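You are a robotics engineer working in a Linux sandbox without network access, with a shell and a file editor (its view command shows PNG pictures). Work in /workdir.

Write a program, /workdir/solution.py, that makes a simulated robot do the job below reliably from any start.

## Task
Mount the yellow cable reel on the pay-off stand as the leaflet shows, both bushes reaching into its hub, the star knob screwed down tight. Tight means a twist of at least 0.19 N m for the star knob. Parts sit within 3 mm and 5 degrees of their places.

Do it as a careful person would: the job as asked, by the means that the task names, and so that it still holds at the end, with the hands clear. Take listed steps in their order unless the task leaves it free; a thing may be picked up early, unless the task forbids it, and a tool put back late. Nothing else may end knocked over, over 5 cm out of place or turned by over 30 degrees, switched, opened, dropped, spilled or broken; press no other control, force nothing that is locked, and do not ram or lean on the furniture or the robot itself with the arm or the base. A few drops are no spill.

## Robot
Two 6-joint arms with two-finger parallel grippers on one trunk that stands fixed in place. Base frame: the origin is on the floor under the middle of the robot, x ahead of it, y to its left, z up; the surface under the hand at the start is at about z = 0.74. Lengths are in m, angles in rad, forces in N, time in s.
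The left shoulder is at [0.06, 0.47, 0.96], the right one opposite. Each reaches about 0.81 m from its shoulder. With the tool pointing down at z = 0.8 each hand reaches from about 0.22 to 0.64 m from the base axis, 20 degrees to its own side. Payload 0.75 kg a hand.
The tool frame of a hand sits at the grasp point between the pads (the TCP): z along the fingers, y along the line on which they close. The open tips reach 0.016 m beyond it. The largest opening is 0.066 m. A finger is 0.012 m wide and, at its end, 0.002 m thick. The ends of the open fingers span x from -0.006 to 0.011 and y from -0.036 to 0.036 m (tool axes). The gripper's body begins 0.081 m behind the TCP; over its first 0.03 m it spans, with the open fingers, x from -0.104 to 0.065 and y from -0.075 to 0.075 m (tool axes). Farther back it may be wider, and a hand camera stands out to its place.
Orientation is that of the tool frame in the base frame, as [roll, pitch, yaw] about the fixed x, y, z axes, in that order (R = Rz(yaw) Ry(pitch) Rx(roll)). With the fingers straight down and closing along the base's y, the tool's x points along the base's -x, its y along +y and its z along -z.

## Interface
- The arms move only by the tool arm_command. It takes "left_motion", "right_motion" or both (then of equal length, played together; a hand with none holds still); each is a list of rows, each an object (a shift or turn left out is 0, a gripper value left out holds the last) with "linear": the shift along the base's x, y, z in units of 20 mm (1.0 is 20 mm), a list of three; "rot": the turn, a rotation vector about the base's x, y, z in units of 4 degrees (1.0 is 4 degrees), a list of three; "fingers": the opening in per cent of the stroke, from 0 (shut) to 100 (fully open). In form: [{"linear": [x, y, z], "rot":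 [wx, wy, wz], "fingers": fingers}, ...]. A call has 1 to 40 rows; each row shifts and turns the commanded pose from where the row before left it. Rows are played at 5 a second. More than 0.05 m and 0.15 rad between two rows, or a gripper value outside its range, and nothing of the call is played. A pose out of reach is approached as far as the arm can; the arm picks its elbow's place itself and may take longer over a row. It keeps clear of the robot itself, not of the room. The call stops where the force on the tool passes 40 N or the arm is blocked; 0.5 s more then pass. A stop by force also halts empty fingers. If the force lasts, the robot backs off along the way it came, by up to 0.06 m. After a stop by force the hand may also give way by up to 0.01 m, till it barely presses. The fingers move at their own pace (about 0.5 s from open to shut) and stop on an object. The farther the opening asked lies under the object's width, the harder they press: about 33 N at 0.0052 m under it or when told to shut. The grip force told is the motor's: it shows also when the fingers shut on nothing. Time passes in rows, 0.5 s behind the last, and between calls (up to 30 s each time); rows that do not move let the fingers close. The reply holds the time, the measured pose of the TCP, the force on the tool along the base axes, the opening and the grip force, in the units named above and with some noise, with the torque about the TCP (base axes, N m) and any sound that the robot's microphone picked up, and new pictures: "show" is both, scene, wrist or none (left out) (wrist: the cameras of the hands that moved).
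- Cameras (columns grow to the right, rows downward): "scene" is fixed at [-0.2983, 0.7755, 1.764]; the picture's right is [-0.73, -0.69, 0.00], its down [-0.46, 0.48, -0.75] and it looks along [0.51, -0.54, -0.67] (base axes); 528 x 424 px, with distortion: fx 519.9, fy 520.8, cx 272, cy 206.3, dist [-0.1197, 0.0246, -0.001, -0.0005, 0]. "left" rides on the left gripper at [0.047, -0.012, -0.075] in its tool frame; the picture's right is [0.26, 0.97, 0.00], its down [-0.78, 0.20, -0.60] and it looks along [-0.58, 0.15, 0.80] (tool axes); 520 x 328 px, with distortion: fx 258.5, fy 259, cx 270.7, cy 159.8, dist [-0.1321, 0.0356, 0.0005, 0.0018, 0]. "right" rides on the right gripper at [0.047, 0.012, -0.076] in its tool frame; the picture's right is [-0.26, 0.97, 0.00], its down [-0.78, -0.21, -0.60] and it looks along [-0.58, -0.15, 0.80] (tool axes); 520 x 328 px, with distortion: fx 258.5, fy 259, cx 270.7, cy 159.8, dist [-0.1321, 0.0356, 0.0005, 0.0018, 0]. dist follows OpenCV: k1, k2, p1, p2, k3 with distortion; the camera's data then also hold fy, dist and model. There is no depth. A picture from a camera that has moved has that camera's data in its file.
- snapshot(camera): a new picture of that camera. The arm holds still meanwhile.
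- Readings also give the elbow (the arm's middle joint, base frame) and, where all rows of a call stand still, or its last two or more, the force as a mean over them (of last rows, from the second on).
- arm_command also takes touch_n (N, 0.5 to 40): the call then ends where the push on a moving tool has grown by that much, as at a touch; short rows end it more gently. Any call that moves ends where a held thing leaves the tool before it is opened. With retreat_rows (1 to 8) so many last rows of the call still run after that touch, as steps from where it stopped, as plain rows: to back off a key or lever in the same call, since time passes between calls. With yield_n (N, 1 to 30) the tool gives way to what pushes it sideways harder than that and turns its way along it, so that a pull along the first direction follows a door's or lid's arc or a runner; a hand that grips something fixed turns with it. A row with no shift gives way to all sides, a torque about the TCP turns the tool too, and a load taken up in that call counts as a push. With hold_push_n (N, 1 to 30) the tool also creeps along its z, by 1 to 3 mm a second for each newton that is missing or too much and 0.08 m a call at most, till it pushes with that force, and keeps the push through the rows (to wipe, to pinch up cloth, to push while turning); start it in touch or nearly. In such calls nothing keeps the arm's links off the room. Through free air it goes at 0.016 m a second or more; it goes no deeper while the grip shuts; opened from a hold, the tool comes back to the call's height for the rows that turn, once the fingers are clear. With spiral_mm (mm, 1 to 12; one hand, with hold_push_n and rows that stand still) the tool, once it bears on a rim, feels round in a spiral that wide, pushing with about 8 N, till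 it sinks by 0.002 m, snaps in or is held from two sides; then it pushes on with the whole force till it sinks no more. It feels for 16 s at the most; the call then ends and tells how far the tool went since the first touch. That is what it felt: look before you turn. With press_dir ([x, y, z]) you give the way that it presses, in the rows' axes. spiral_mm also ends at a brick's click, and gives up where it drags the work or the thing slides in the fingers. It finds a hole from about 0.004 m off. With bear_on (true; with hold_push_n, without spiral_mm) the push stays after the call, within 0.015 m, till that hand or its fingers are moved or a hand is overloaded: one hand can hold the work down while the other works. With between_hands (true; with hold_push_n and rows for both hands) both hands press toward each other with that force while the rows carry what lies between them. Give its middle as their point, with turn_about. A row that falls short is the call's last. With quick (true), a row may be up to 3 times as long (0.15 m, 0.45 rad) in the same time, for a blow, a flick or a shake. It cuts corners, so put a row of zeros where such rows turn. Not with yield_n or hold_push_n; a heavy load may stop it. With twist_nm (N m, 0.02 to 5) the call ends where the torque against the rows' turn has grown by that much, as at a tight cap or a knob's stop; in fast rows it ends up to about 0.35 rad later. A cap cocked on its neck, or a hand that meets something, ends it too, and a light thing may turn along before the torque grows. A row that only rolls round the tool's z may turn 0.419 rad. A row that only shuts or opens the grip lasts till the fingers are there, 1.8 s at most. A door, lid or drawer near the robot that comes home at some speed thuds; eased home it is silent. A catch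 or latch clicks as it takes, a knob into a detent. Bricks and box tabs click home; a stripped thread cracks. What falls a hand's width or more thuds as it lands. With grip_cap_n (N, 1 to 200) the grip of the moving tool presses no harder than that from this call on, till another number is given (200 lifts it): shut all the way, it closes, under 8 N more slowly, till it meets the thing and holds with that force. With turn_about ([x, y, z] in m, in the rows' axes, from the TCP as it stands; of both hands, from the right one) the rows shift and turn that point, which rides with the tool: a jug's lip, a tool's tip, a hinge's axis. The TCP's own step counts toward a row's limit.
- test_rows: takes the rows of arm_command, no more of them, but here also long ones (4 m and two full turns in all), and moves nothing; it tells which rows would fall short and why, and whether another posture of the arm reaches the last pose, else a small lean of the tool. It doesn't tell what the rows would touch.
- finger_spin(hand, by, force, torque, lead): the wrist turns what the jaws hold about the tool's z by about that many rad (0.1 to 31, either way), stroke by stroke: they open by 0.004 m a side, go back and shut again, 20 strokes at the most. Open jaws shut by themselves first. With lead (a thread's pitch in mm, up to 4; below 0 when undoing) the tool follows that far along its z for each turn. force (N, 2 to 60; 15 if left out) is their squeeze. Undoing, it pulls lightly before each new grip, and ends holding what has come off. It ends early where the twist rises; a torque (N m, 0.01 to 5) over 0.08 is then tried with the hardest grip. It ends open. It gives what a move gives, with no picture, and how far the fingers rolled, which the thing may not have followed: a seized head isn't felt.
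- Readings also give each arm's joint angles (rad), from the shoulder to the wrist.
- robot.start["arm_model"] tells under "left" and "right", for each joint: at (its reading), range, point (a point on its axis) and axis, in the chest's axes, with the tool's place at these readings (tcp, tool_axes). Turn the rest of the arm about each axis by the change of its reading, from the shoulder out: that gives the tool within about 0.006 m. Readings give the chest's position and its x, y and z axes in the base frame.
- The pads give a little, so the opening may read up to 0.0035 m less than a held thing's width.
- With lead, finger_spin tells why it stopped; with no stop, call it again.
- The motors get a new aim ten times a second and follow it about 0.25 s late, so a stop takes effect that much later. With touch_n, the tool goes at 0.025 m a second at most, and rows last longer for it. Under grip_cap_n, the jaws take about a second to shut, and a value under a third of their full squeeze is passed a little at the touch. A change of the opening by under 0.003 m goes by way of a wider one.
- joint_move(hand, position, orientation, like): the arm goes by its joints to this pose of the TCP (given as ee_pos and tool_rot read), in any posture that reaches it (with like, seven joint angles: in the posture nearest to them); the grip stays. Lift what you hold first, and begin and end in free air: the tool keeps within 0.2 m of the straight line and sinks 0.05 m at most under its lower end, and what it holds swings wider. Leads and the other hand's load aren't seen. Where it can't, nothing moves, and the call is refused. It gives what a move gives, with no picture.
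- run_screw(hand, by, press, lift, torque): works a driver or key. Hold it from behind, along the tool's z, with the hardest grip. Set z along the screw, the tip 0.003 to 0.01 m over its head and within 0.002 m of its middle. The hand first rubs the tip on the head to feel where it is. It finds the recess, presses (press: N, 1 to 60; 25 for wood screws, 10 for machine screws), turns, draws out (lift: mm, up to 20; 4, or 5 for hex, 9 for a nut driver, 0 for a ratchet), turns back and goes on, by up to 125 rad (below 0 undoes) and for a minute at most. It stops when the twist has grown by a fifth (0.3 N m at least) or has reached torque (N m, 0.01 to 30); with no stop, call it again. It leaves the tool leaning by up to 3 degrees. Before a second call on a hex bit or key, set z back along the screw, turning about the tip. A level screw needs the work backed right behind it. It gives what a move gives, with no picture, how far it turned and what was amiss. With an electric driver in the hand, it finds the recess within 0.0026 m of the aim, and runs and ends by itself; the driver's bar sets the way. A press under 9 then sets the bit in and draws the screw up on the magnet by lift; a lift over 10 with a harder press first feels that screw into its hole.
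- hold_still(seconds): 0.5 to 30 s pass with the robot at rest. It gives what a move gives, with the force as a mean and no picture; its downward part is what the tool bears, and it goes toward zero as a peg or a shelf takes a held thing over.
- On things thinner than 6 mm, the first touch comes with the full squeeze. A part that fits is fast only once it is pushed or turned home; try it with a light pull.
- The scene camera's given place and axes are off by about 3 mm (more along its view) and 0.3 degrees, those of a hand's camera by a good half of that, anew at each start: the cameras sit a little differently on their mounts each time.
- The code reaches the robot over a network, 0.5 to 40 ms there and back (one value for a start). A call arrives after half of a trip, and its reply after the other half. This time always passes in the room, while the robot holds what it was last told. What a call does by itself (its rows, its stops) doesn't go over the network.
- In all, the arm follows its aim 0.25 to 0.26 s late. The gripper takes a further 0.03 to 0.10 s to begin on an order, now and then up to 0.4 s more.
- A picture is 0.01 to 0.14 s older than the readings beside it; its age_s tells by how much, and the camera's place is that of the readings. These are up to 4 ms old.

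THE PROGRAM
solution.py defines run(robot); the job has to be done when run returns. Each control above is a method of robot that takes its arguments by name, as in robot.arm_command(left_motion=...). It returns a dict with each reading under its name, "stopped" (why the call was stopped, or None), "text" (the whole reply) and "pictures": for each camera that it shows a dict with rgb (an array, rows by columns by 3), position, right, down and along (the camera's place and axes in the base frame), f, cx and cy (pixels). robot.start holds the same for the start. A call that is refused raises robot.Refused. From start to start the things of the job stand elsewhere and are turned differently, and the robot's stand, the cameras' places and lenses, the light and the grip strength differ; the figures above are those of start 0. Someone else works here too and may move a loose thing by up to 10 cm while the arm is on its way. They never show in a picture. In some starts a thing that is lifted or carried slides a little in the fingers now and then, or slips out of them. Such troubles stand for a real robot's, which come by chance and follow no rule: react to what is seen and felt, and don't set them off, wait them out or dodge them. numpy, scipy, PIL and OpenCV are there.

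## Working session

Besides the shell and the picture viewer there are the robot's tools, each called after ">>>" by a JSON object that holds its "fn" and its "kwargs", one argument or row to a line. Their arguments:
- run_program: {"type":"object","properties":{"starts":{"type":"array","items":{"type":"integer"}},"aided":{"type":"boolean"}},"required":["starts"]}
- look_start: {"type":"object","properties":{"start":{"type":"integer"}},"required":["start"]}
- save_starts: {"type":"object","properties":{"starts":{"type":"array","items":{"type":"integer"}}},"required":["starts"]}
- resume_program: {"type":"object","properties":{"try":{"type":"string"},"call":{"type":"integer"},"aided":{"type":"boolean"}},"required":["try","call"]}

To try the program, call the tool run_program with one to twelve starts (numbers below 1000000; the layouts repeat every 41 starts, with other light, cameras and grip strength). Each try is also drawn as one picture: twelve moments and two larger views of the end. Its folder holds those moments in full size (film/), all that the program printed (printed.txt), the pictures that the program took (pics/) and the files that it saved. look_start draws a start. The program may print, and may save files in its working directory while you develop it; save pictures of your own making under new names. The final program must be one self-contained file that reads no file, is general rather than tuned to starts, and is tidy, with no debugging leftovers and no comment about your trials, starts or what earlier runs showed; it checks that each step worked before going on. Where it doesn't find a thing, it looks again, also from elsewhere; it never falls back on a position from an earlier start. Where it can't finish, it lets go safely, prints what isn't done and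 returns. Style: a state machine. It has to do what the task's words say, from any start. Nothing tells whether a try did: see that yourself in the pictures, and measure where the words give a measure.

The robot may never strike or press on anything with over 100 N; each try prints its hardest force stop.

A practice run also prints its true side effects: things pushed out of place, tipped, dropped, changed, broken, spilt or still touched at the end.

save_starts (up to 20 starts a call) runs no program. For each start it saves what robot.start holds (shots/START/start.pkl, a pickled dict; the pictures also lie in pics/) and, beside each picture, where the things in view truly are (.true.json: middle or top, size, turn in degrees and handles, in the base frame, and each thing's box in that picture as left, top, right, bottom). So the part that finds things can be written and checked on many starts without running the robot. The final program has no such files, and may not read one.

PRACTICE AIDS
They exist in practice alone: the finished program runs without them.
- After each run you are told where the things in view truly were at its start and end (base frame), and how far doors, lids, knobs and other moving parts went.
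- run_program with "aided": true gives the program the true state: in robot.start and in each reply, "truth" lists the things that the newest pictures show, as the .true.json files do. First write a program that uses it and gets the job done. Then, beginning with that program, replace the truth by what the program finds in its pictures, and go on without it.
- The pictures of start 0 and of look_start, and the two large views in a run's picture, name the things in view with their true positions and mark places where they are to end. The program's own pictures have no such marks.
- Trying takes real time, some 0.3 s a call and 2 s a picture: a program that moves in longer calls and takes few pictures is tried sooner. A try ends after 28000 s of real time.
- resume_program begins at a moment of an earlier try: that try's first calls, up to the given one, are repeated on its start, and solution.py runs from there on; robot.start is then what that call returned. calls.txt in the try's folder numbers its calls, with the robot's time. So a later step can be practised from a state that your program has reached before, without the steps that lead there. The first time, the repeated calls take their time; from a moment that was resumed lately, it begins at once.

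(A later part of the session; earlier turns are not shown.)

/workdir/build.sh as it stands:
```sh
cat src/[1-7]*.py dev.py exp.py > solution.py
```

```bash
cd /workdir; echo 'RESUME=[]' > exp.py; sh build.sh; cat src/20_view.py src/30_shapes.py
```

```text
# ---------------------------------------------------------------- pictures

def camera_pose(picture):
    axes = np.array([picture["right"], picture["down"], picture["along"]], float).T
    return make_pose(picture["position"], axes)


class View:
    """A picture with the pose of its camera and, on a hand, of the fingers in it."""

    def __init__(self, picture, pose, tool=None, opening=0.0):
        self.rgb = np.asarray(picture["rgb"], np.float32)
        self.focal = np.array([picture["f"], picture.get("fy", picture["f"])])
        self.centre = np.array([picture["cx"], picture["cy"]])
        self.dist = np.array(picture.get("dist", np.zeros(5)), float)
        self.size = np.array(self.rgb.shape[1::-1])
        self.pose, self.tool, self.opening = pose, tool, opening
        self.slope_maps = {}

    @property
    def eye(self):
        return self.pose[:3, 3]

    def project(self, points):
        """Pixels of base-frame points; those behind or far beside the lens land outside."""
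        local = (points - self.eye) @ self.pose[:3, :3]
        depth = np.maximum(local[..., 2], 1e-4)
        x, y = np.clip(local[..., 0] / depth, -2, 2), np.clip(local[..., 1] / depth, -2, 2)
        k1, k2, p1, p2, k3 = self.dist
        r = x * x + y * y
        gain = 1 + r * (k1 + r * (k2 + r * k3))
        bent = np.stack([x * gain + 2 * p1 * x * y + p2 * (r + 2 * x * x),
                         y * gain + 2 * p2 * x * y + p1 * (r + 2 * y * y)], -1)
        return bent * self.focal + self.centre

    def shows(self, points, margin=2 * MM):
        """Which points lie inside the picture and are not behind the hand's own fingers."""
        pixels = self.project(points)
        seen = np.all((pixels > 3) & (pixels < self.size - 4), -1)
        if self.tool is not None:
            to_tool = inverse(self.tool)
            seen &= ~behind_fingers(apply(to_tool, self.eye), apply(to_tool, points),
                                    self.opening, margin)
        return seen

    def clear_pixels(self):
        """1 at the pixels that show the room, 0 at those on or near the hand's own fingers."""
        width, height = self.size
        grid = np.stack(np.meshgrid(np.arange(1.5, width, 4), np.arange(1.5, height, 4)), -1)
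        rays = cv2.undistortPoints(((grid - self.centre) / self.focal).reshape(-1, 1, 2), np.eye(3), self.dist)
        points = apply(self.pose, 0.3 * np.dstack([rays, np.ones((len(rays), 1))]))
        clear = self.shows(points, 3 * MM).reshape(grid.shape[:2])
        return cv2.resize(clear.astype(np.float32), (width, height))

    def colours(self, pixels):
        """Interpolated colours at a 2-D array of pixels."""
        return cv2.remap(self.rgb, pixels.astype(np.float32), None, cv2.INTER_LINEAR,
                         borderMode=cv2.BORDER_REPLICATE)

    def normals(self, points, tangents):
        """Pixels of outline points, and unit vectors along and across the outline there."""
        pixels = self.project(points)
        along = self.project(points + tangents * 0.1 * MM) - pixels
        along /= np.maximum(np.linalg.norm(along, axis=-1, keepdims=True), 1e-9)
        return pixels, along, along[..., ::-1] * [-1, 1]

    def strengths(self, pixels, across, signal, blur):
        """How sharply the colour changes across an outline, at a 2-D array of pixels."""
        if blur not in self.slope_maps:
            smooth = cv2.GaussianBlur(self.rgb, (0, 0), blur)
            level = (smooth.mean(2, keepdims=True) + 30) / blur
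            self.slope_maps[blur] = [np.gradient(smooth, axis=axis) / level for axis in (1, 0)]
        pixels = pixels.astype(np.float32)
        slope = sum(cv2.remap(slopes, pixels, None, cv2.INTER_LINEAR) * across[:, [k]].astype(np.float32)
                    for k, slopes in enumerate(self.slope_maps[blur]))
        return np.where(signal.any(1), -np.einsum("npc,pc->np", slope, signal),
                        np.sqrt(np.einsum("npc,npc->np", slope, slope) / 3))

    def edges(self, points, tangents, span, signal):
        """Search across the outline, span pixels each way: edge pixels, normals, strengths.

        signal holds for each point the weights of the colour mix that falls toward the
        outside of the outline; with all three zero any change of colour counts.
        """
        pixels, along, across = self.normals(points, tangents)
        offsets = np.arange(-span - 2, span + 2.01, 0.5)
        line = pixels[:, None] + offsets[:, None] * across[:, None]
        profile = sum(self.colours(line + k * along[:, None]) for k in (-1, 0, 1)) / 3
        slope = gaussian_filter1d(profile, 1.4, axis=1, order=1) * 2
        strength = np.where(signal.any(1)[:, None], -(slope * signal[:, None]).sum(2),
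                            np.linalg.norm(slope, axis=2) / np.sqrt(3))
        peaks = (strength >= np.roll(strength, 1, 1)) & (strength > np.roll(strength, -1, 1))
        merit = np.maximum(strength, 0) ** 0.7 * peaks * (1 - 0.6 * (offsets / (span + 1)) ** 2)
        best = merit[:, 3:-3].argmax(1) + 3
        row = np.arange(len(best))
        a, b, c = (strength[row, best + k] for k in (-1, 0, 1))
        found = offsets[best] + 0.5 * np.clip((a - c) / (2 * (a - 2 * b + c) - 1e-9), -1, 1)
        contrast = b * peaks[row, best] / (profile[row, best].mean(1) + 30)
        return pixels + found[:, None] * across, across, contrast


# A finger as a convex wedge: rows (normal, offset) in the tool frame, y from its inner face.
FINGER_WEDGE = np.array([[0, -1, 0, 0.0], [0, 0, 1, 16 * MM], [-0.965, 0, 0.262, 5.3 * MM],
                         [0.950, 0, 0.313, 13.5 * MM], [0, 0.925, 0.38, 8.7 * MM]])


def behind_fingers(eye, points, opening, margin):
    """Whether the lines of sight from eye to the points (tool frame) pass through a finger."""
    hidden = np.zeros(points.shape[:-1], bool)
    for side in (1, -1):
        start = eye * [1, side, 1] - [0, opening / 2, 0]
        sight = (points - eye) * [1, side, 1]
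        room = FINGER_WEDGE[:, 3] + margin - FINGER_WEDGE[:, :3] @ start
        rate = sight @ FINGER_WEDGE[:, :3].T
        limit = room / np.where(np.abs(rate) < 1e-9, 1e-9, rate)
        enter = np.where(rate < 0, limit, 0).max(-1)
        leave = np.where(rate >= 0, limit, 1).min(-1)
        hidden |= np.maximum(enter, 0) < np.minimum(leave, 1)
    return hidden


class Fit:
    """Where an outline lies in a picture, how sure that is, and how much of it has edges."""

    def __init__(self, pose, information=np.zeros((6, 6)), support=0.0, count=0):
        self.pose, self.information, self.support, self.count = pose, information, support, count

    @property
    def position(self):
        return self.pose[:3, 3]


def align(view, shape, guess, spread, spans, hidden=None, bearing=0.0):
    """Pull a shape's outline onto the picture's edges, searching spans pixels wide in turn.

    spread is how far the six parts of the pose may be expected to lie from the guess, with x
    toward the bearing; hidden(points) tells outline points that other things cover.
    """
    turn = np.kron(np.eye(2), rotation(UP * bearing))
    prior = turn @ np.diag(1 / np.asarray(spread, float) ** 2) @ turn.T
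    pose = guess
    tolerance = max(1.0, shape.roughness * view.focal[0] / np.linalg.norm(guess[:3, 3] - view.eye))
    for span in np.maximum(spans, 1.5 * tolerance):
        local, tangents, signal = shape.outline(apply(inverse(pose), view.eye))
        seen = view.shows(apply(pose, local), shape.margin)
        if hidden is not None:
            seen &= ~hidden(apply(pose, local))
        if seen.sum() < 8:
            return Fit(guess)
        local = local[seen]
        found, across, contrast = view.edges(apply(pose, local), tangents[seen] @ pose[:3, :3].T,
                                             span, signal[seen])
        trust = np.clip(contrast / shape.contrast - 0.5, 0, 1)

        def misses(place):
            return ((view.project(apply(place, local)) - found) * across).sum(1)

        miss = misses(pose)
        slopes = np.array([misses(nudged(pose, e * 1e-6)) - miss for e in np.eye(6)]).T / 1e-6
        step, offset = np.zeros(6), step_between(guess, pose)
        for scale in np.array([1.0, 0.6, 0.4, 0.3, 0.3]) * span:
            weight = trust / (1 + ((miss + slopes @ step) / scale) ** 2) ** 2 / max(span / 3, 0.7) ** 2
            information = slopes.T @ (slopes * weight[:, None])
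            step = -np.linalg.solve(information + prior, slopes.T @ (weight * miss) + prior @ offset)
        pose = nudged(pose, step)
    hits = trust * (np.abs(misses(pose)) < tolerance)
    return Fit(pose, information, hits.mean(), hits.sum())


def search(view, shape, guess, reach, hidden=None):
    """The pose, shifted in its own level plane by up to reach, whose outline meets most edges."""
    pixel = np.linalg.norm(guess[:3, 3] - view.eye) / view.focal[0]
    step = max(pixel, reach / 14)
    blur = round(max(0.8, 0.6 * step / pixel), 1)
    offsets = np.arange(-reach, reach + step / 2, step)
    shifts = np.stack(np.meshgrid(offsets, offsets, [0.0]), -1).reshape(-1, 3) @ guess[:3, :3].T
    best = (-np.inf, guess)
    for yaw in np.arange(0, shape.symmetry + 1e-9, 10 * DEG)[:6]:
        pose = guess @ upright([0, 0, 0], yaw)
        local, tangents, signal = shape.outline(apply(inverse(pose), view.eye))
        points = apply(pose, local)
        seen = view.shows(points) if hidden is None else view.shows(points) & ~hidden(points)
        if seen.sum() < 8:
            continue
        across = view.normals(points[seen], tangents[seen] @ pose[:3, :3].T)[2]
        pixels = view.project(points[seen] + shifts[:, None])
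        strength = np.maximum(view.strengths(pixels, across, signal[seen], blur), 0)
        score = (strength / (strength + shape.contrast)).mean(1)
        if score.max() > best[0]:
            best = (score.max(), nudged(pose, np.r_[0, 0, 0, shifts[score.argmax()]]))
    return best[1]

# ---------------------------------------------------------------- shapes

def ring(radius, height, count):
    """Points and tangents of a level circle, counter-clockwise from above."""
    angle = np.arange(count) * 2 * np.pi / count
    return heading(angle) * radius + UP * height, heading(angle + np.pi / 2)


def segment(start, end, count):
    start, end = np.array(start, float), np.array(end, float)
    share = (np.arange(count)[:, None] + 1) / (count + 1)
    return start + share * (end - start), np.tile((end - start) / np.linalg.norm(end - start), (count, 1))


def joined(pieces):
    """One outline from pieces (points, tangents, signal)."""
    return (np.vstack([p[0] for p in pieces]), np.vstack([p[1] for p in pieces]),
            np.vstack([np.tile(p[2], (len(p[0]), 1)) for p in pieces]))


def outside(*excesses):
    """Distance from a convex solid, given how far a point lies beyond its square sets of faces."""
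    excess = np.array(excesses)
    return np.linalg.norm(np.maximum(excess, 0), axis=0) + np.minimum(excess.max(0), 0)


ANY = np.zeros(3)
BRIGHT = np.ones(3) / 3
GREEN = np.array([-1.0, 1.0, 0.0])
RED = np.array([1.0, -1.0, 0.0])
COLD = np.array([-1.0, 0.0, 1.0])


class Stand:
    """The pay-off stand; its origin lies on the table under the spindle."""
    half, plate, collar, shoulder, top = 99.4 * MM, 10 * MM, 20 * MM, 130 * MM, 151 * MM
    margin, contrast, roughness = 2 * MM, 0.03, 0.0

    def __init__(self, bare, signal):
        self.bare, self.signal = bare, signal

    def outline(self, eye):
        pieces = []
        for k in range(4):
            out, side = heading(k * np.pi / 2), heading((k + 1) * np.pi / 2)
            middle = out * self.half + UP * (0 if eye @ out > self.half + 3 * MM else self.plate)
            pieces.append((*segment(middle - side * 0.096, middle + side * 0.096, 36), self.signal))
        if self.bare:
            pieces.append((*ring(29.8 * MM, self.collar, 40), ANY))
        return joined(pieces)


class Leaflet:
    """The leaflet on its easel; its origin is the middle of its front edge, x points behind it."""
    half, depth, height, lean = 210 * MM, 193 * MM, 265 * MM, 30 * DEG

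    @classmethod
    def distance(cls, points):
        x, y, z = np.moveaxis(points, -1, 0)
        front = np.maximum(z * np.sin(cls.lean) - x * np.cos(cls.lean), z - cls.height)
        return outside(np.maximum(front, x - cls.depth), np.abs(y) - cls.half)


class Fingers:
    """The outer contour of both fingertips, in the tool frame."""
    margin, contrast, roughness = 0.0, 0.08, 0.0
    lines = np.array([[(-21.0, 5.25, -40), (-1.06, -0.17, 15.95)],
                      [(-1.06, -0.17, 15.95), (8.44, -0.17, 15.95)],
                      [(8.44, 2.78, 15.95), (15.92, 17.39, -20)]]) * MM

    def __init__(self, opening):
        self.opening = opening

    def outline(self, eye):
        pieces = []
        for side in (1, -1):
            for line, count in zip((self.lines + [0, self.opening / 2, 0]) * [1, side, 1], (14, 5, 14)):
                pieces.append((*segment(*line[::-side], count), -BRIGHT))
        return joined(pieces)


class Body:
    """A round part, made of tubes (inner radius, outer radius, bottom, top), all in mm.

    edges (radius, height, signal) are circles that show wherever they are in sight; rims are
    circles that show only against the background; face is the pair of radii between which its
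    material shows from above. The origin is the middle of the underside.
    """
    margin, contrast, roughness = 1.5 * MM, 0.025, 0.0
    symmetry = 0.0

    def __init__(self, material, face, tubes, edges, rims):
        self.material, self.face, self.tubes = material, np.array(face) * MM, np.array(tubes) * MM
        self.radius, self.height = self.tubes[:, 1].max(), self.tubes[:, 3].max()
        pieces = [(*self.circle(r * MM, z * MM), signal) for r, z, signal in [*edges, *rims]]
        self.curves = joined(pieces)
        self.is_rim = np.arange(len(self.curves[0])) >= sum(len(p[0]) for p in pieces[:len(edges)])

    def circle(self, radius, height):
        return ring(radius, height, int(24 + radius / MM))

    def spread(self, tilt, *shifts):
        """The spread of a pose, from that of its tilt in degrees and of its shifts in mm."""
        return np.r_[tilt * DEG, tilt * DEG, 0.1 if self.symmetry else 1e-4, np.array(shifts) * MM]

    def distance_from_axis(self, points):
        return np.linalg.norm(points[..., :2], axis=-1)

    def contains(self, points, grow=0.0):
        r, z = self.distance_from_axis(points), points[..., 2]
        inside = np.zeros(r.shape, bool)
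        for inner, outer, bottom, top in self.tubes:
            inside |= (r > inner - grow) & (r < outer + grow) & (z > bottom - grow) & (z < top + grow)
        return inside

    def crossings(self, eye, points, grow):
        """Whether each line of sight meets the body before, and beyond, its point."""
        sight = eye - points
        length = np.linalg.norm(sight, axis=-1, keepdims=True)
        sight = sight / length
        nearest = ((UP * self.height / 2 - points) * sight).sum(-1, keepdims=True)
        way = nearest + np.linspace(-1, 1, 60) * (np.hypot(self.radius, self.height / 2) + abs(grow))
        inside = self.contains(points[..., None, :] + way[..., None] * sight[..., None, :], grow)
        return (inside & (way > 0) & (way < length)).any(-1), (inside & (way <= 0)).any(-1)

    def outline(self, eye):
        points, tangents, signal = self.curves
        before, beyond = self.crossings(eye, points, -0.3 * MM)
        seen = ~before & ~(beyond & self.is_rim)
        return points[seen], tangents[seen], signal[seen]


class StarBody(Body):
    """A body whose widest tube has six lobes, one of them along x."""
    symmetry = np.pi / 3
    core, lobe = 17 * MM, 1.64 * MM

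    def dent(self, points):
        angle = np.arctan2(points[..., 1], points[..., 0])
        return self.lobe * (1 - np.cos(6 * angle)) * (np.linalg.norm(points[..., :2], axis=-1) > self.core)

    def circle(self, radius, height):
        points = ring(radius, height, 72 if radius > self.core else 30)[0]
        points[:, :2] *= 1 - self.dent(points)[:, None] / radius
        tangents = np.roll(points, -1, 0) - np.roll(points, 1, 0)
        return points, tangents / np.linalg.norm(tangents, axis=1)[:, None]

    def distance_from_axis(self, points):
        return super().distance_from_axis(points) + self.dent(points)


class CoilBody(Body):
    """A spring: bare steel shows by its cold colour, along its sides too."""
    contrast, roughness = 0.008, 1.2 * MM

    def outline(self, eye):
        side = heading(np.arctan2(eye[1], eye[0]) + np.pi / 2) * self.radius
        low, high = UP * 2 * MM, UP * (self.height - 2 * MM)
        flanks = [(*segment(side + low, side + high, 5), COLD), (*segment(high - side, low - side, 5), COLD)]
        pieces = [super().outline(eye)] + [joined(flanks)] * int(np.linalg.norm(eye[:2]) > 0.4 * eye[2])
        return tuple(np.vstack(column) for column in zip(*pieces))


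DISC = Body("cork", (11, 26), [(8.7, 28, 0, 9)], [(28, 9, ANY), (8.7, 9, ANY)], [(28, 0, ANY)])
NECK_UP_BUSH = Body("white", (11, 23), [(8.5, 26, 0, 9.8), (8.5, 14.1, 0, 21.5), (8.5, 13.1, 0, 24)],
                    [(26, 9.8, ANY), (8.5, 24, ANY), (13.1, 24, ANY), (14.1, 9.8, ANY)], [(26, 0, ANY)])
NECK_DOWN_BUSH = Body("white", (11, 23), [(8.5, 26, 14.4, 24), (8.5, 14.1, 0, 24)],
                      [(26, 24, ANY), (8.5, 24, ANY)], [(26, 14.4, ANY)])
REEL = Body("black", (0, 78),
            [(46, 82, 62, 66), (46, 70, 0, 66), (46, 82, 0, 4), (15.1, 46, 31.7, 34.3), (15.1, 18.8, 0, 66)],
            [(82, 62, ANY), (46, 66, ANY), (18.8, 66, ANY), (15.1, 66, ANY)], [(82, 66, ANY), (82, 0, ANY)])
SPRING = CoilBody("steel", (0, 12), [(10.3, 13.6, 3, 19), (10.3, 10.4, 0, 22)],
                  [(13.6, 19, COLD)], [(13.6, 3, COLD)])
KNOB = StarBody("red", (7, 20), [(5.35, 24.4, 10.2, 22.6), (5.35, 15, 0, 24)],
                [(5.35, 24, -BRIGHT)], [(24.4, 22.6, RED), (24.4, 10.2, RED)])
```

```bash
cd /workdir; cat src/40_find.py; cat dev.py; cat sm.py; cat ed.py
```

```text
# ---------------------------------------------------------------- finding things

CELL = 2.5 * MM
MAP_X, MAP_Y = np.arange(0.10, 0.90 - CELL / 2, CELL), np.arange(-0.70, 0.70 - CELL / 2, CELL)


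def level_grid(xs, ys, height):
    return np.stack(np.meshgrid(xs, ys, [TABLE_Z + height], indexing="ij"), -1)[:, :, 0]


def ramp(value, zero, one):
    return np.clip((value - zero) / (one - zero), 0, 1)


def materials(view):
    """How much each pixel looks like each material, judged by its tint against the table's."""
    red, green, blue = cv2.split(np.log(view.rgb + 8))
    tints = cv2.merge([red - green, blue - green, (red + green + blue) / 3])
    probes = level_grid(np.arange(0.2, 0.66, 0.015), np.arange(-0.5, 0.5, 0.015), 0.0)
    columns, rows = view.project(probes[view.shows(probes)]).astype(int).T
    samples = tints[rows, columns]
    if len(samples) < 40:
        return None
    bright = samples[samples[:, 2] > np.percentile(samples[:, 2], 85) - 0.35]
    warm = bright[bright[:, 0] - bright[:, 1] > np.percentile(bright[:, 0] - bright[:, 1], 75) - 0.05]
    red, blue, light = cv2.split(tints - np.median(warm, 0))
    plain = ramp(np.abs(red + 0.04), 0.17, 0.11)
    glare = ramp(view.rgb.min(2), 244, 251)
    return {"table": ramp(np.hypot(red, blue), 0.07, 0.04) * ramp(light, -0.6, -0.4),
            "green": ramp(red, -0.14, -0.22) * ramp(light, -0.1, -0.25),
            "cork": ramp(blue, -0.09, -0.17) * ramp(red, 0.06, 0.14) * ramp(red, 0.5, 0.35),
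            "red": ramp(red, 0.3, 0.5) * ramp(blue, -0.15, -0.05),
            "white": np.maximum(ramp(blue - red, 0.04, 0.09) * ramp(light, -0.35, -0.15) * plain, glare),
            "steel": ramp(light, -0.1, -0.4) * ramp(blue - red, 0.0, 0.04) * plain,
            "black": ramp(light, -0.45, -0.7) * ramp(blue, 0.03, 0.09) * plain}


class Map:
    """The materials in some pictures, each laid onto the level plane where it is expected."""
    heights = {"table": 0, "green": 10, "cork": 9, "red": 22, "white": 16, "steel": 12, "black": 64}

    def __init__(self, views):
        shape = (len(MAP_X), len(MAP_Y))
        sums = {name: np.zeros((*shape, 2), np.float32) for name in self.heights}
        coarse = [axis.reshape(-1, 4).mean(1) for axis in (MAP_X, MAP_Y)]
        for view in views:
            found, clear = materials(view), view.clear_pixels()
            for name, share in (found or {}).items():
                points = level_grid(*coarse, self.heights[name] * MM)
                sight = view.eye - points
                sharpness = (0.3 * sight[..., 2] / (sight * sight).sum(-1)) ** 3
                pixels = cv2.resize(view.project(points).astype(np.float32), shape[::-1])
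                sharpness = cv2.resize(sharpness.astype(np.float32), shape[::-1])
                laid = cv2.remap(cv2.merge([share * clear, clear]), pixels, None, cv2.INTER_LINEAR)
                sums[name] += laid * sharpness[..., None]
        self.share = {name: both[..., 0] / (both[..., 1] + 0.003) for name, both in sums.items()}
        self.seen = {name: both[..., 1] / (both[..., 1] + 0.003) for name, both in sums.items()}
        self.ground = np.minimum(self.share["table"] + self.share["green"], 1)

    @staticmethod
    def mean(layer, region, reach):
        """For each cell, the layer's mean over the offsets (x, y) at which region holds."""
        ticks = np.arange(-round(reach / CELL), round(reach / CELL) + 1) * CELL
        kernel = region(*np.meshgrid(ticks, ticks, indexing="ij")).astype(np.float32)
        return cv2.filter2D(layer, -1, kernel / kernel.sum(), borderType=cv2.BORDER_CONSTANT)

    def ring_mean(self, layer, inner, outer):
        return self.mean(layer, lambda x, y: (np.hypot(x, y) >= inner) & (np.hypot(x, y) <= outer), outer)

    def box_mean(self, layer, yaw, xs, ys):
        """The mean over a turned box that spans xs and, on either side, ys."""
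        def region(x, y):
            along, across = x * np.cos(yaw) + y * np.sin(yaw), np.abs(y * np.cos(yaw) - x * np.sin(yaw))
            return (along >= xs[0]) & (along <= xs[1]) & (across >= ys[0]) & (across <= ys[1])
        return self.mean(layer, region, np.hypot(np.abs(xs).max(), ys[1]))

    @staticmethod
    def peak(score, yaw=0.0):
        i, j = np.unravel_index(score.argmax(), score.shape)
        return score[i, j], upright([MAP_X[i], MAP_Y[j], TABLE_Z], yaw)

    def stand(self):
        """The rough pose of the green square plate, or None."""
        evidence = 2 * self.share["green"] - self.seen["green"]

        def best_at(yaw):
            inner, outer = Stand.half, Stand.half + 0.03
            fill, whole = (self.box_mean(evidence, yaw, (-half, half), (0, half)) for half in (inner, outer))
            spill = (whole * outer ** 2 - fill * inner ** 2) / (outer ** 2 - inner ** 2)
            return self.peak(np.minimum(fill, -1.5 * spill) + 0.3 * (fill - spill), yaw)

        score, pose = max(map(best_at, np.arange(-45, 45, 7.5) * DEG), key=lambda found: found[0])
        return pose if score > 0.55 else None

    def leaflet(self):
        """The pose of the leaflet, from the table in front of it and beside it, or None."""
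        def best_at(yaw):
            front = self.box_mean(self.ground, yaw, (-0.03, 0), (0, Leaflet.half))
            foot = self.box_mean(self.ground, yaw, (0, 0.03), (0, Leaflet.half))
            sides = self.box_mean(self.ground, yaw, (0, 0.03), (Leaflet.half, Leaflet.half + 0.03))
            paper = self.box_mean(self.share["white"], yaw, (0, 0.05), (0, Leaflet.half))
            return self.peak((front - foot + 0.6 * sides) * ramp(paper, 0.1, 0.3), yaw)

        pose = upright([0, 0, 0])
        for turns in (np.arange(-36, 37, 6), np.arange(-3, 4, 1.5)):
            score, pose = max(map(best_at, yaw_of(pose) + turns * DEG), key=lambda found: found[0])
        return pose if score > 0.7 else None

    def table_top(self):
        """The cells within the outline of the table, as far as it was seen."""
        bare = cv2.morphologyEx((self.share["table"] > 0.7).astype(np.uint8), cv2.MORPH_OPEN, np.ones((5, 5)))
        outlines = cv2.findContours(bare, cv2.RETR_EXTERNAL, cv2.CHAIN_APPROX_SIMPLE)[0]
        large = [outline for outline in outlines if cv2.contourArea(outline) * CELL ** 2 > 0.03]
        if large:
            cv2.fillConvexPoly(bare, cv2.convexHull(np.vstack(large)), 2)
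        return cv2.erode((bare == 2).astype(np.uint8), np.ones((9, 9))) > 0

    def spots(self, body, free, count=3):
        """The likeliest poses of a body among the free cells, each with its score."""
        share = self.share[body.material]
        around = 1.3 * body.radius + np.array([3, 10]) * MM
        score = self.ring_mean(share, *body.face) - self.ring_mean(share, *around)
        ground = self.ring_mean(self.ground, *around) / (self.ring_mean(self.seen["table"], *around) + 0.01)
        score, spots = score * free * ramp(ground, 0.2, 0.7), []
        for _ in range(count):
            spots.append(self.peak(score))
            score = score * (level_distance(level_grid(MAP_X, MAP_Y, 0.0), spots[-1][1][:3, 3]) > 1.5 * body.radius)
        return spots


def locate(view, body, guess, reach):
    """Fit a body that stands within reach of the guess; if it looks large, its height and tilt too."""
    pose = search(view, body, guess, reach)
    if reach > 8 * MM:
        pose = search(view, body, pose, 3 * MM)
    fit = align(view, body, pose, body.spread(0.3, 3, 3, 1.5), (2, 1.5, 1.5))
    if fit.support < 0.8 and body.radius > 0.12 * np.linalg.norm(pose[:3, 3] - view.eye):
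        others = [align(view, body, start, body.spread(2, 5, 5, 4), (12, 8, 5, 3, 2, 1.5, 1.5))
                  for start in (fit.pose, guess)]
        fit = max(fit, *others, key=lambda fit: fit.support * (fit.count > 20))
    return fit


def confirm(views, body, guess):
    """The body's pose near the guess and its outline's support, from the three best views of it."""
    rim = apply(guess, ring(body.radius, body.height, 12)[0])
    worth = [view.shows(rim).mean() ** 3 / np.linalg.norm(view.eye - guess[:3, 3]) for view in views]
    fits = [locate(views[k], body, guess, 4 * MM + 0.36 * body.radius)
            for k in np.argsort(worth)[::-1][:3] if worth[k] > 0.5 * max(worth)]
    if not fits:
        return guess, 0.0
    return max(fits, key=lambda fit: fit.count).pose, np.mean([fit.support for fit in fits])


def fit_stand(view, guess, bare=True, rough=False, hidden=None):
    """The stand's pose as it appears in this picture, or None."""
    spread = [(1.5 if bare else 0.3) * DEG] * 3 + [6 * MM] * 3
    wide = [6 * DEG] * 3 + [0.03] * 3 if rough else spread
    fit = align(view, Stand(bare, GREEN), guess, wide, (20, 14, 9, 6, 4, 2.5) if rough else (8, 5, 3), hidden)
    if fit.support > 0.45:
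        start = fit.pose if bare else nudged(guess, np.r_[0, 0, 0, fit.position - guess[:3, 3]])
        fit = align(view, Stand(bare, GREEN - 0.7 * BRIGHT), start, spread, (3, 2, 1.5, 1.5), hidden)
    return fit if fit.support > 0.55 and fit.count > 40 else None


def spring_seated(view, seat):
    """Whether both low flanks of the spring cover the smooth face of the bush in this pose."""
    toward = np.arctan2(*(view.eye - seat[:3, 3])[1::-1])

    def brightness(turns, radius, heights):
        points = seat[:3, 3] + heading(toward + turns * DEG)[:, None] * radius + UP * heights[:, None] * MM
        return view.colours(view.project(points)).mean(2)

    flanks = [brightness(side * np.arange(55, 91, 5), 12.5 * MM, np.arange(1, 6.0)) for side in (1, -1)]
    faces = [brightness(side * np.arange(40, 101, 10), 20 * MM, np.zeros(1)) for side in (1, -1)]
    return all(np.abs(flank / np.median(face) - 1).mean() > 0.1 for flank, face in zip(flanks, faces))


class Calibration:
    """The stand's pose and both arms' errors, fitted to all sightings of the stand."""
    floor = np.diag(np.r_[[0.15 * DEG] * 3, [0.3 * MM] * 3] ** 2)

    def __init__(self, arms):
        self.arms, self.stand, self.sightings = arms, None, []

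    def count(self, arm):
        return sum(sighting[0] is arm for sighting in self.sightings)

    def add(self, view, fit):
        """Take in a sighting and fit anew."""
        if self.stand is None:
            self.stand = upright([*fit.position[:2], TABLE_Z], yaw_of(fit.pose))
        turn = yaw_of(self.stand) - yaw_of(fit.pose)
        seen = fit.pose @ upright([0, 0, 0], turn - wrapped(turn, np.pi / 2))
        spread = np.linalg.inv(fit.information + np.eye(6) * 10) + self.floor
        weight = np.linalg.cholesky(np.linalg.inv(spread)).T
        self.sightings.append((view.arm, view.joints, view.pose, seen, weight))
        self.refit()

    def refit(self):
        """Gauss-Newton steps over the stand's place and turn and the errors of both arms."""
        size = len(ERROR_SPREAD)

        def miss(sighting, x):
            arm, joints, assumed, seen, weight = sighting
            stand = nudged(self.stand, np.r_[0, 0, x[2], x[:2], 0])
            camera = arm.camera_at(joints, arm.errors + x[3:])
            return weight @ step_between(seen, assumed @ inverse(camera) @ stand)

        prior = np.r_[1, 1, 1, np.tile(1 / ERROR_SPREAD ** 2, len(self.arms))]
        for _ in range(3):
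            normal = np.diag(prior)
            pull = -prior * np.concatenate([np.zeros(3)] + [arm.errors for arm in self.arms])
            for sighting in self.sightings:
                now = miss(sighting, np.zeros(3 + size))
                slopes = np.array([miss(sighting, e * 1e-6) - now for e in np.eye(3 + size)]).T / 1e-6
                own = np.r_[0:3, 3 + size * self.arms.index(sighting[0]) + np.arange(size)]
                trust = 1 / np.sqrt(1 + now @ now / 30)
                normal[np.ix_(own, own)] += trust * slopes.T @ slopes
                pull[own] -= trust * slopes.T @ now
            step = np.linalg.solve(normal, pull)
            self.stand = nudged(self.stand, np.r_[0, 0, step[2], step[:2], 0])
            for arm, change in zip(self.arms, step[3:].reshape(-1, size)):
                arm.errors = arm.errors + change



# ================================================================ development harness
import re, pickle, sys, traceback, builtins, time
np.set_printoptions(linewidth=200,suppress=True)
LOG=[]; CHECK={}; DBG=open('dbg.txt','w')
def dbg(*a): builtins.print(*a,file=DBG,flush=True)
def print(*a): builtins.print(*a); dbg('PRINT',*a)
class Spy:
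    def __init__(s,r): s.r=r; s.start=r.start; s.Refused=r.Refused; s.n=0; s.t=0; s.truth=[]; s.f=open('replies.txt','w')
    def __getattr__(s,k):
        def call(**kw):
            x=getattr(s.r,k)(**kw); s.n+=1
            s.t=x.get('t',s.t)
            if x.get('pictures'): s.truth=x.get('truth',[])
            opts={a:(len(b) if 'motion' in a else b) for a,b in kw.items()}; side='left' if 'left_motion' in kw else 'right'
            s.f.write(f'--- {s.n} {k} {opts}\n'+' | '.join(l for l in x.get('text','').split('\n') if not l.startswith(('chest','truth','left' if side=='right' else 'right')) and 'elbow' not in l)[:900]+'\n'); s.f.flush()
            if x.get('stopped'): dbg('   [stop %d] %s'%(s.n,x['stopped']))
            extra={a:b for a,b in x.items() if not a.startswith(('left','right','chest','stop')) and a not in('t','stopped','text','pictures','truth','taken')}
            if extra: dbg('   [%d]'%s.n,extra)
            return x
        return call
NAMES={id(DISC):'disc',id(NECK_UP_BUSH):'lower',id(NECK_DOWN_BUSH):'upper',id(REEL):'reel',id(SPRING):'spring',id(KNOB):'knob'}
def true_of(n,near):
    c=[t for t in JOB.robot.truth if t['name'].split()[-1]==('bush' if n in('lower','upper') else n)]
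    if not c: return ''
    t=min(c,key=lambda t:np.linalg.norm(np.array(t['centre'])-near)); return 'true %s t%s y%s'%(t['centre'],t['tilt'],t['yaw'])
_align=align
def align(view,shape,guess,spread,spans,hidden=None,bearing=0.0):
    f=_align(view,shape,guess,spread,spans,hidden,bearing)
    who=sys._getframe(1).f_code.co_name; who2=sys._getframe(2).f_code.co_name
    if who in('locate','fit_stand'): who=who2
    if who not in('measure_mount','<listcomp>','confirm'):
        n=NAMES.get(id(shape),'stand'); e=step_between(guess,f.pose); S=JOB.room.stand
        rel=(f.position-(S[:3,3] if S is not None else 0))*1e3
        if who!='calibrate' and not(who=='watch' and spans[0]==8) and not(who=='find_on_spindle' and f.support<.4):
            dbg('    %d %s %s s%.2f n%d d%s r%s at%s tilt%.1f'%(JOB.robot.n,who,n,f.support,f.count,(e[3:]*1e3).round(1),np.degrees(e[:3]).round(1),rel.round(1),tilt_of(f.pose)/DEG),true_of(n,f.position) if n!='stand' else '')
        if hasattr(view,'entry'): view.entry['fits'].append(dict(who=who,n=n,guess=guess,pose=f.pose,support=f.support,cam=view.pose,tool=view.tool))
    return f
_look=Arm.look
def look(self):
    v=_look(self)
    v.entry=dict(call=JOB.robot.n,state=STATE[0],png=cv2.imencode('.png',v.rgb.astype(np.uint8))[1],focal=v.focal,centre=v.centre,dist=v.dist,pose=v.pose,tool=v.tool,opening=v.opening,side=self.side,joints=v.joints,fits=[],truth=JOB.robot.truth,other=[(a.pose,a.opening) for a in JOB.arms if a is not self][0]); LOG.append(v.entry); return v
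Arm.look=look
STATE=['']
def snapshot(j):
    ai=lambda a:j.arms.index(a); P=j.plan
    return dict(arms=[dict(errors=a.errors,mount_shift=a.mount_shift.copy(),mount_information=a.mount_information.copy(),aim=a.aim,spindle_offset=a.spindle_offset.copy(),laden=a.laden,told_mount=a.told_mount,chain=dict(a.chain.__dict__)) for a in j.arms],
        stand=j.room.stand,leaflet=j.room.leaflet,top=None if j.room.table_top is None else np.packbits(j.room.table_top),parts=[(None if p.pose is None else p.pose.copy(),p.mounted) for p in j.room.parts],arm=ai(j.arm),held=j.held,
        plan=P and (j.room.parts.index(P.part),P.grip.cost,ai(P.grip.arm),P.grip.lean,P.grip.yaw,P.stop,P.stop_yaw),strokes=j.strokes and (ai(j.strokes.arm),*j.strokes[1:]))
def restore(j,c):
    for a,d in zip(j.arms,c['arms']):
        d=dict(d); a.chain.__dict__.update(d.pop('chain')); a.__dict__.update(d)
    j.room.calibration.stand=c['stand']; j.room.leaflet=c['leaflet']; j.room.table_top=np.unpackbits(c['top']).reshape(len(MAP_X),-1)>0
    for p,(q,m) in zip(j.room.parts,c['parts']): p.pose,p.mounted=q,m
    j.arm=j.arms[c['arm']]; j.held=c['held']; P=c['plan']; S=c['strokes']
    j.plan=P and Plan(j.room.parts[P[0]],Grip(P[1],j.arms[P[2]],P[3],P[4]),P[5],P[6]); j.strokes=S and Strokes(j.arms[S[0]],*S[1:])
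def wrap(name):
    f=getattr(Job,name)
    def g(self,*a,**k):
        STATE[0]=name; CHECK[self.robot.n,name]=snapshot(self)
        dbg('%d t%.0f %s'%(self.robot.n,self.robot.t,name.upper()))
        r=f(self,*a,**k)
        if name=='choose' and self.plan:
            P=self.plan; dbg('    plan',P.part.name,P.grip.arm.side,'lean',round(P.grip.lean/DEG),'turn',round((P.grip.yaw-P.grip.arm.bearing(P.part.pose[:3,3]))/DEG),'cost %.1f'%P.grip.cost,'at',P.part.pose[:3,3].round(3),'stop',P.stop)
        if name=='survey': dbg('    stand',self.room.foot.round(4),[np.degrees(a.errors[:6]).round(1) for a in self.arms],[None if p.pose is None else p.pose[:2,3].round(3) for p in self.room.parts])
        return r
    setattr(Job,name,g)
for _n in 'calibrate survey search choose approach pick put_down carry thread seat_reel jiggle check start_knob screw tighten inspect recover give_up'.split(): wrap(_n)
_command=Arm.command
def command(self,rows,**o):
    _command(self,rows,**o); j=JOB; fr=[sys._getframe(k).f_code.co_name for k in range(1,5)]
    if STATE[0] in('thread','start_knob','put_down','seat_reel') and self is j.arm and j.held is not None and ('lower_to' in fr or 'hold_push_n' in o or o=={} and fr[0]=='follow' and fr[1]=='start_knob'):
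        dbg('    %d held at'%j.robot.n,((j.held_pose()[:3,3]-j.room.foot)*1e3).round(1),'F',self.force,'off',(self.spindle_offset*1e3).round(1))
    if STATE[0]=='screw' and 'twist_nm' in o or STATE[0]=='tighten' and fr[1]=='tighten':
        dbg('    %d turn %d w%.1f F'%(j.robot.n,j.hand_turn()/DEG,self.opening*1e3),self.force,'M',self.torque)
    if STATE[0]=='pick' and 'grip_cap_n' in o:
        dbg('    %d grip w%.1f F'%(j.robot.n,self.opening*1e3),self.force)
Arm.command=command
def run(robot):
    global JOB
    spy=Spy(robot); chosen=None
    for path,n,name,then in RESUME:
        t=float(re.search(r'--- %d .*\nt: ([0-9.]+)'%n,open(f'/workdir/runs/{path}/replies.txt').read()).group(1))
        if abs(t-robot.start.get('t',-9))<2.5: chosen=path,n,name,then
    if chosen:
        path,n,name,then=chosen; s=int(path.split('start')[1]); spy.n=n; spy.t=robot.start['t']
        spy.start=pickle.load(open(f'/workdir/runs/{path}/log.pkl','rb')).get('start') or pickle.load(open(f'/workdir/shots/{s%41}/start.pkl','rb'))
    else: assert robot.start['t']<1,robot.start['t']
    JOB=Job.__new__(Job); JOB.robot=spy; JOB.room=Room(Calibration([]),[]); JOB.__init__(spy); state=JOB.calibrate
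    if chosen:
        restore(JOB,pickle.load(open(f'/workdir/runs/{path}/log.pkl','rb'))['check'][n,name]); state=getattr(JOB,then)
        for a in JOB.arms: a.take(robot.start)
    try:
        JOB.run(state)
        dbg('end t%.0f'%spy.t,[(t['name'].split()[-1],t['centre'],t['tilt']) for t in spy.snapshot(camera='scene').get('truth',[])])
    finally: pickle.dump(dict(log=LOG,check=CHECK,start={k:spy.start[k] for k in spy.start if k not in('pictures','truth')}|dict(pictures={k:spy.start['pictures'][k] for k in('left','right')})),open('log.pkl','wb'))
import sys,glob,re,ast
GOOD=dict(disc=[.764],bush=[.781,.843],reel=[.812],spring=[.866],knob=[.890])
for run in sys.argv[1:]:
  for d in sorted(glob.glob(f'/workdir/runs/{run}*'),key=lambda d:int(d.split('start')[1])):
    try: T=open(d+'/dbg.txt').read().split('\n')
    except Exception as e: print(d,e); continue
    seq=[];notes=[];last='0'
    for l in T:
        m=re.match(r'(\d+) t(\d+) ([A-Z_]+)$',l)
        if m:
            last=m.group(1)
            s=m.group(3)
            if s in('SEARCH','JIGGLE','PUT_DOWN','SCREW','TIGHTEN','GIVE_UP'): seq.append(s.lower()+'@'+last)
        elif l.startswith('    plan'):
            m=re.match(r'    plan (.*) (left|right) lean (-?\d+) turn (-?\d+)',l); seq.append('%s:%s%s/%s'%(m.group(1).split()[0 if 'bush' in m.group(1) else -1],m.group(2)[0].upper(),m.group(3),m.group(4)))
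        elif l.startswith('PRINT') and not l.endswith('is mounted.'): seq.append('<<'+last+' '+l[6:]+'>>')
        elif l.startswith('   [stop') and 'twist' not in l and 'spiral' not in l: seq.append(l.strip()[:70])
        elif l.startswith('end'):
            tr=ast.literal_eval(l[l.index('['):])
            seq.append('END '+l.split()[1]+' '+' '.join('%s%.3f'%(n[0],c[2])+('' if abs(t)<3 or abs(t)>177 else '/t%d'%t) for n,c,t in tr if n in GOOD))
    print('==',d.split('/')[-1],' '.join(seq))
def sub(f,*pairs):
    f='/workdir/src/'+f if not f.startswith('/') else f
    s=open(f).read()
    for a,b in zip(pairs[::2],pairs[1::2]):
        assert s.count(a)==1,(s.count(a),a)
        s=s.replace(a,b)
    open(f,'w').write(s)
```

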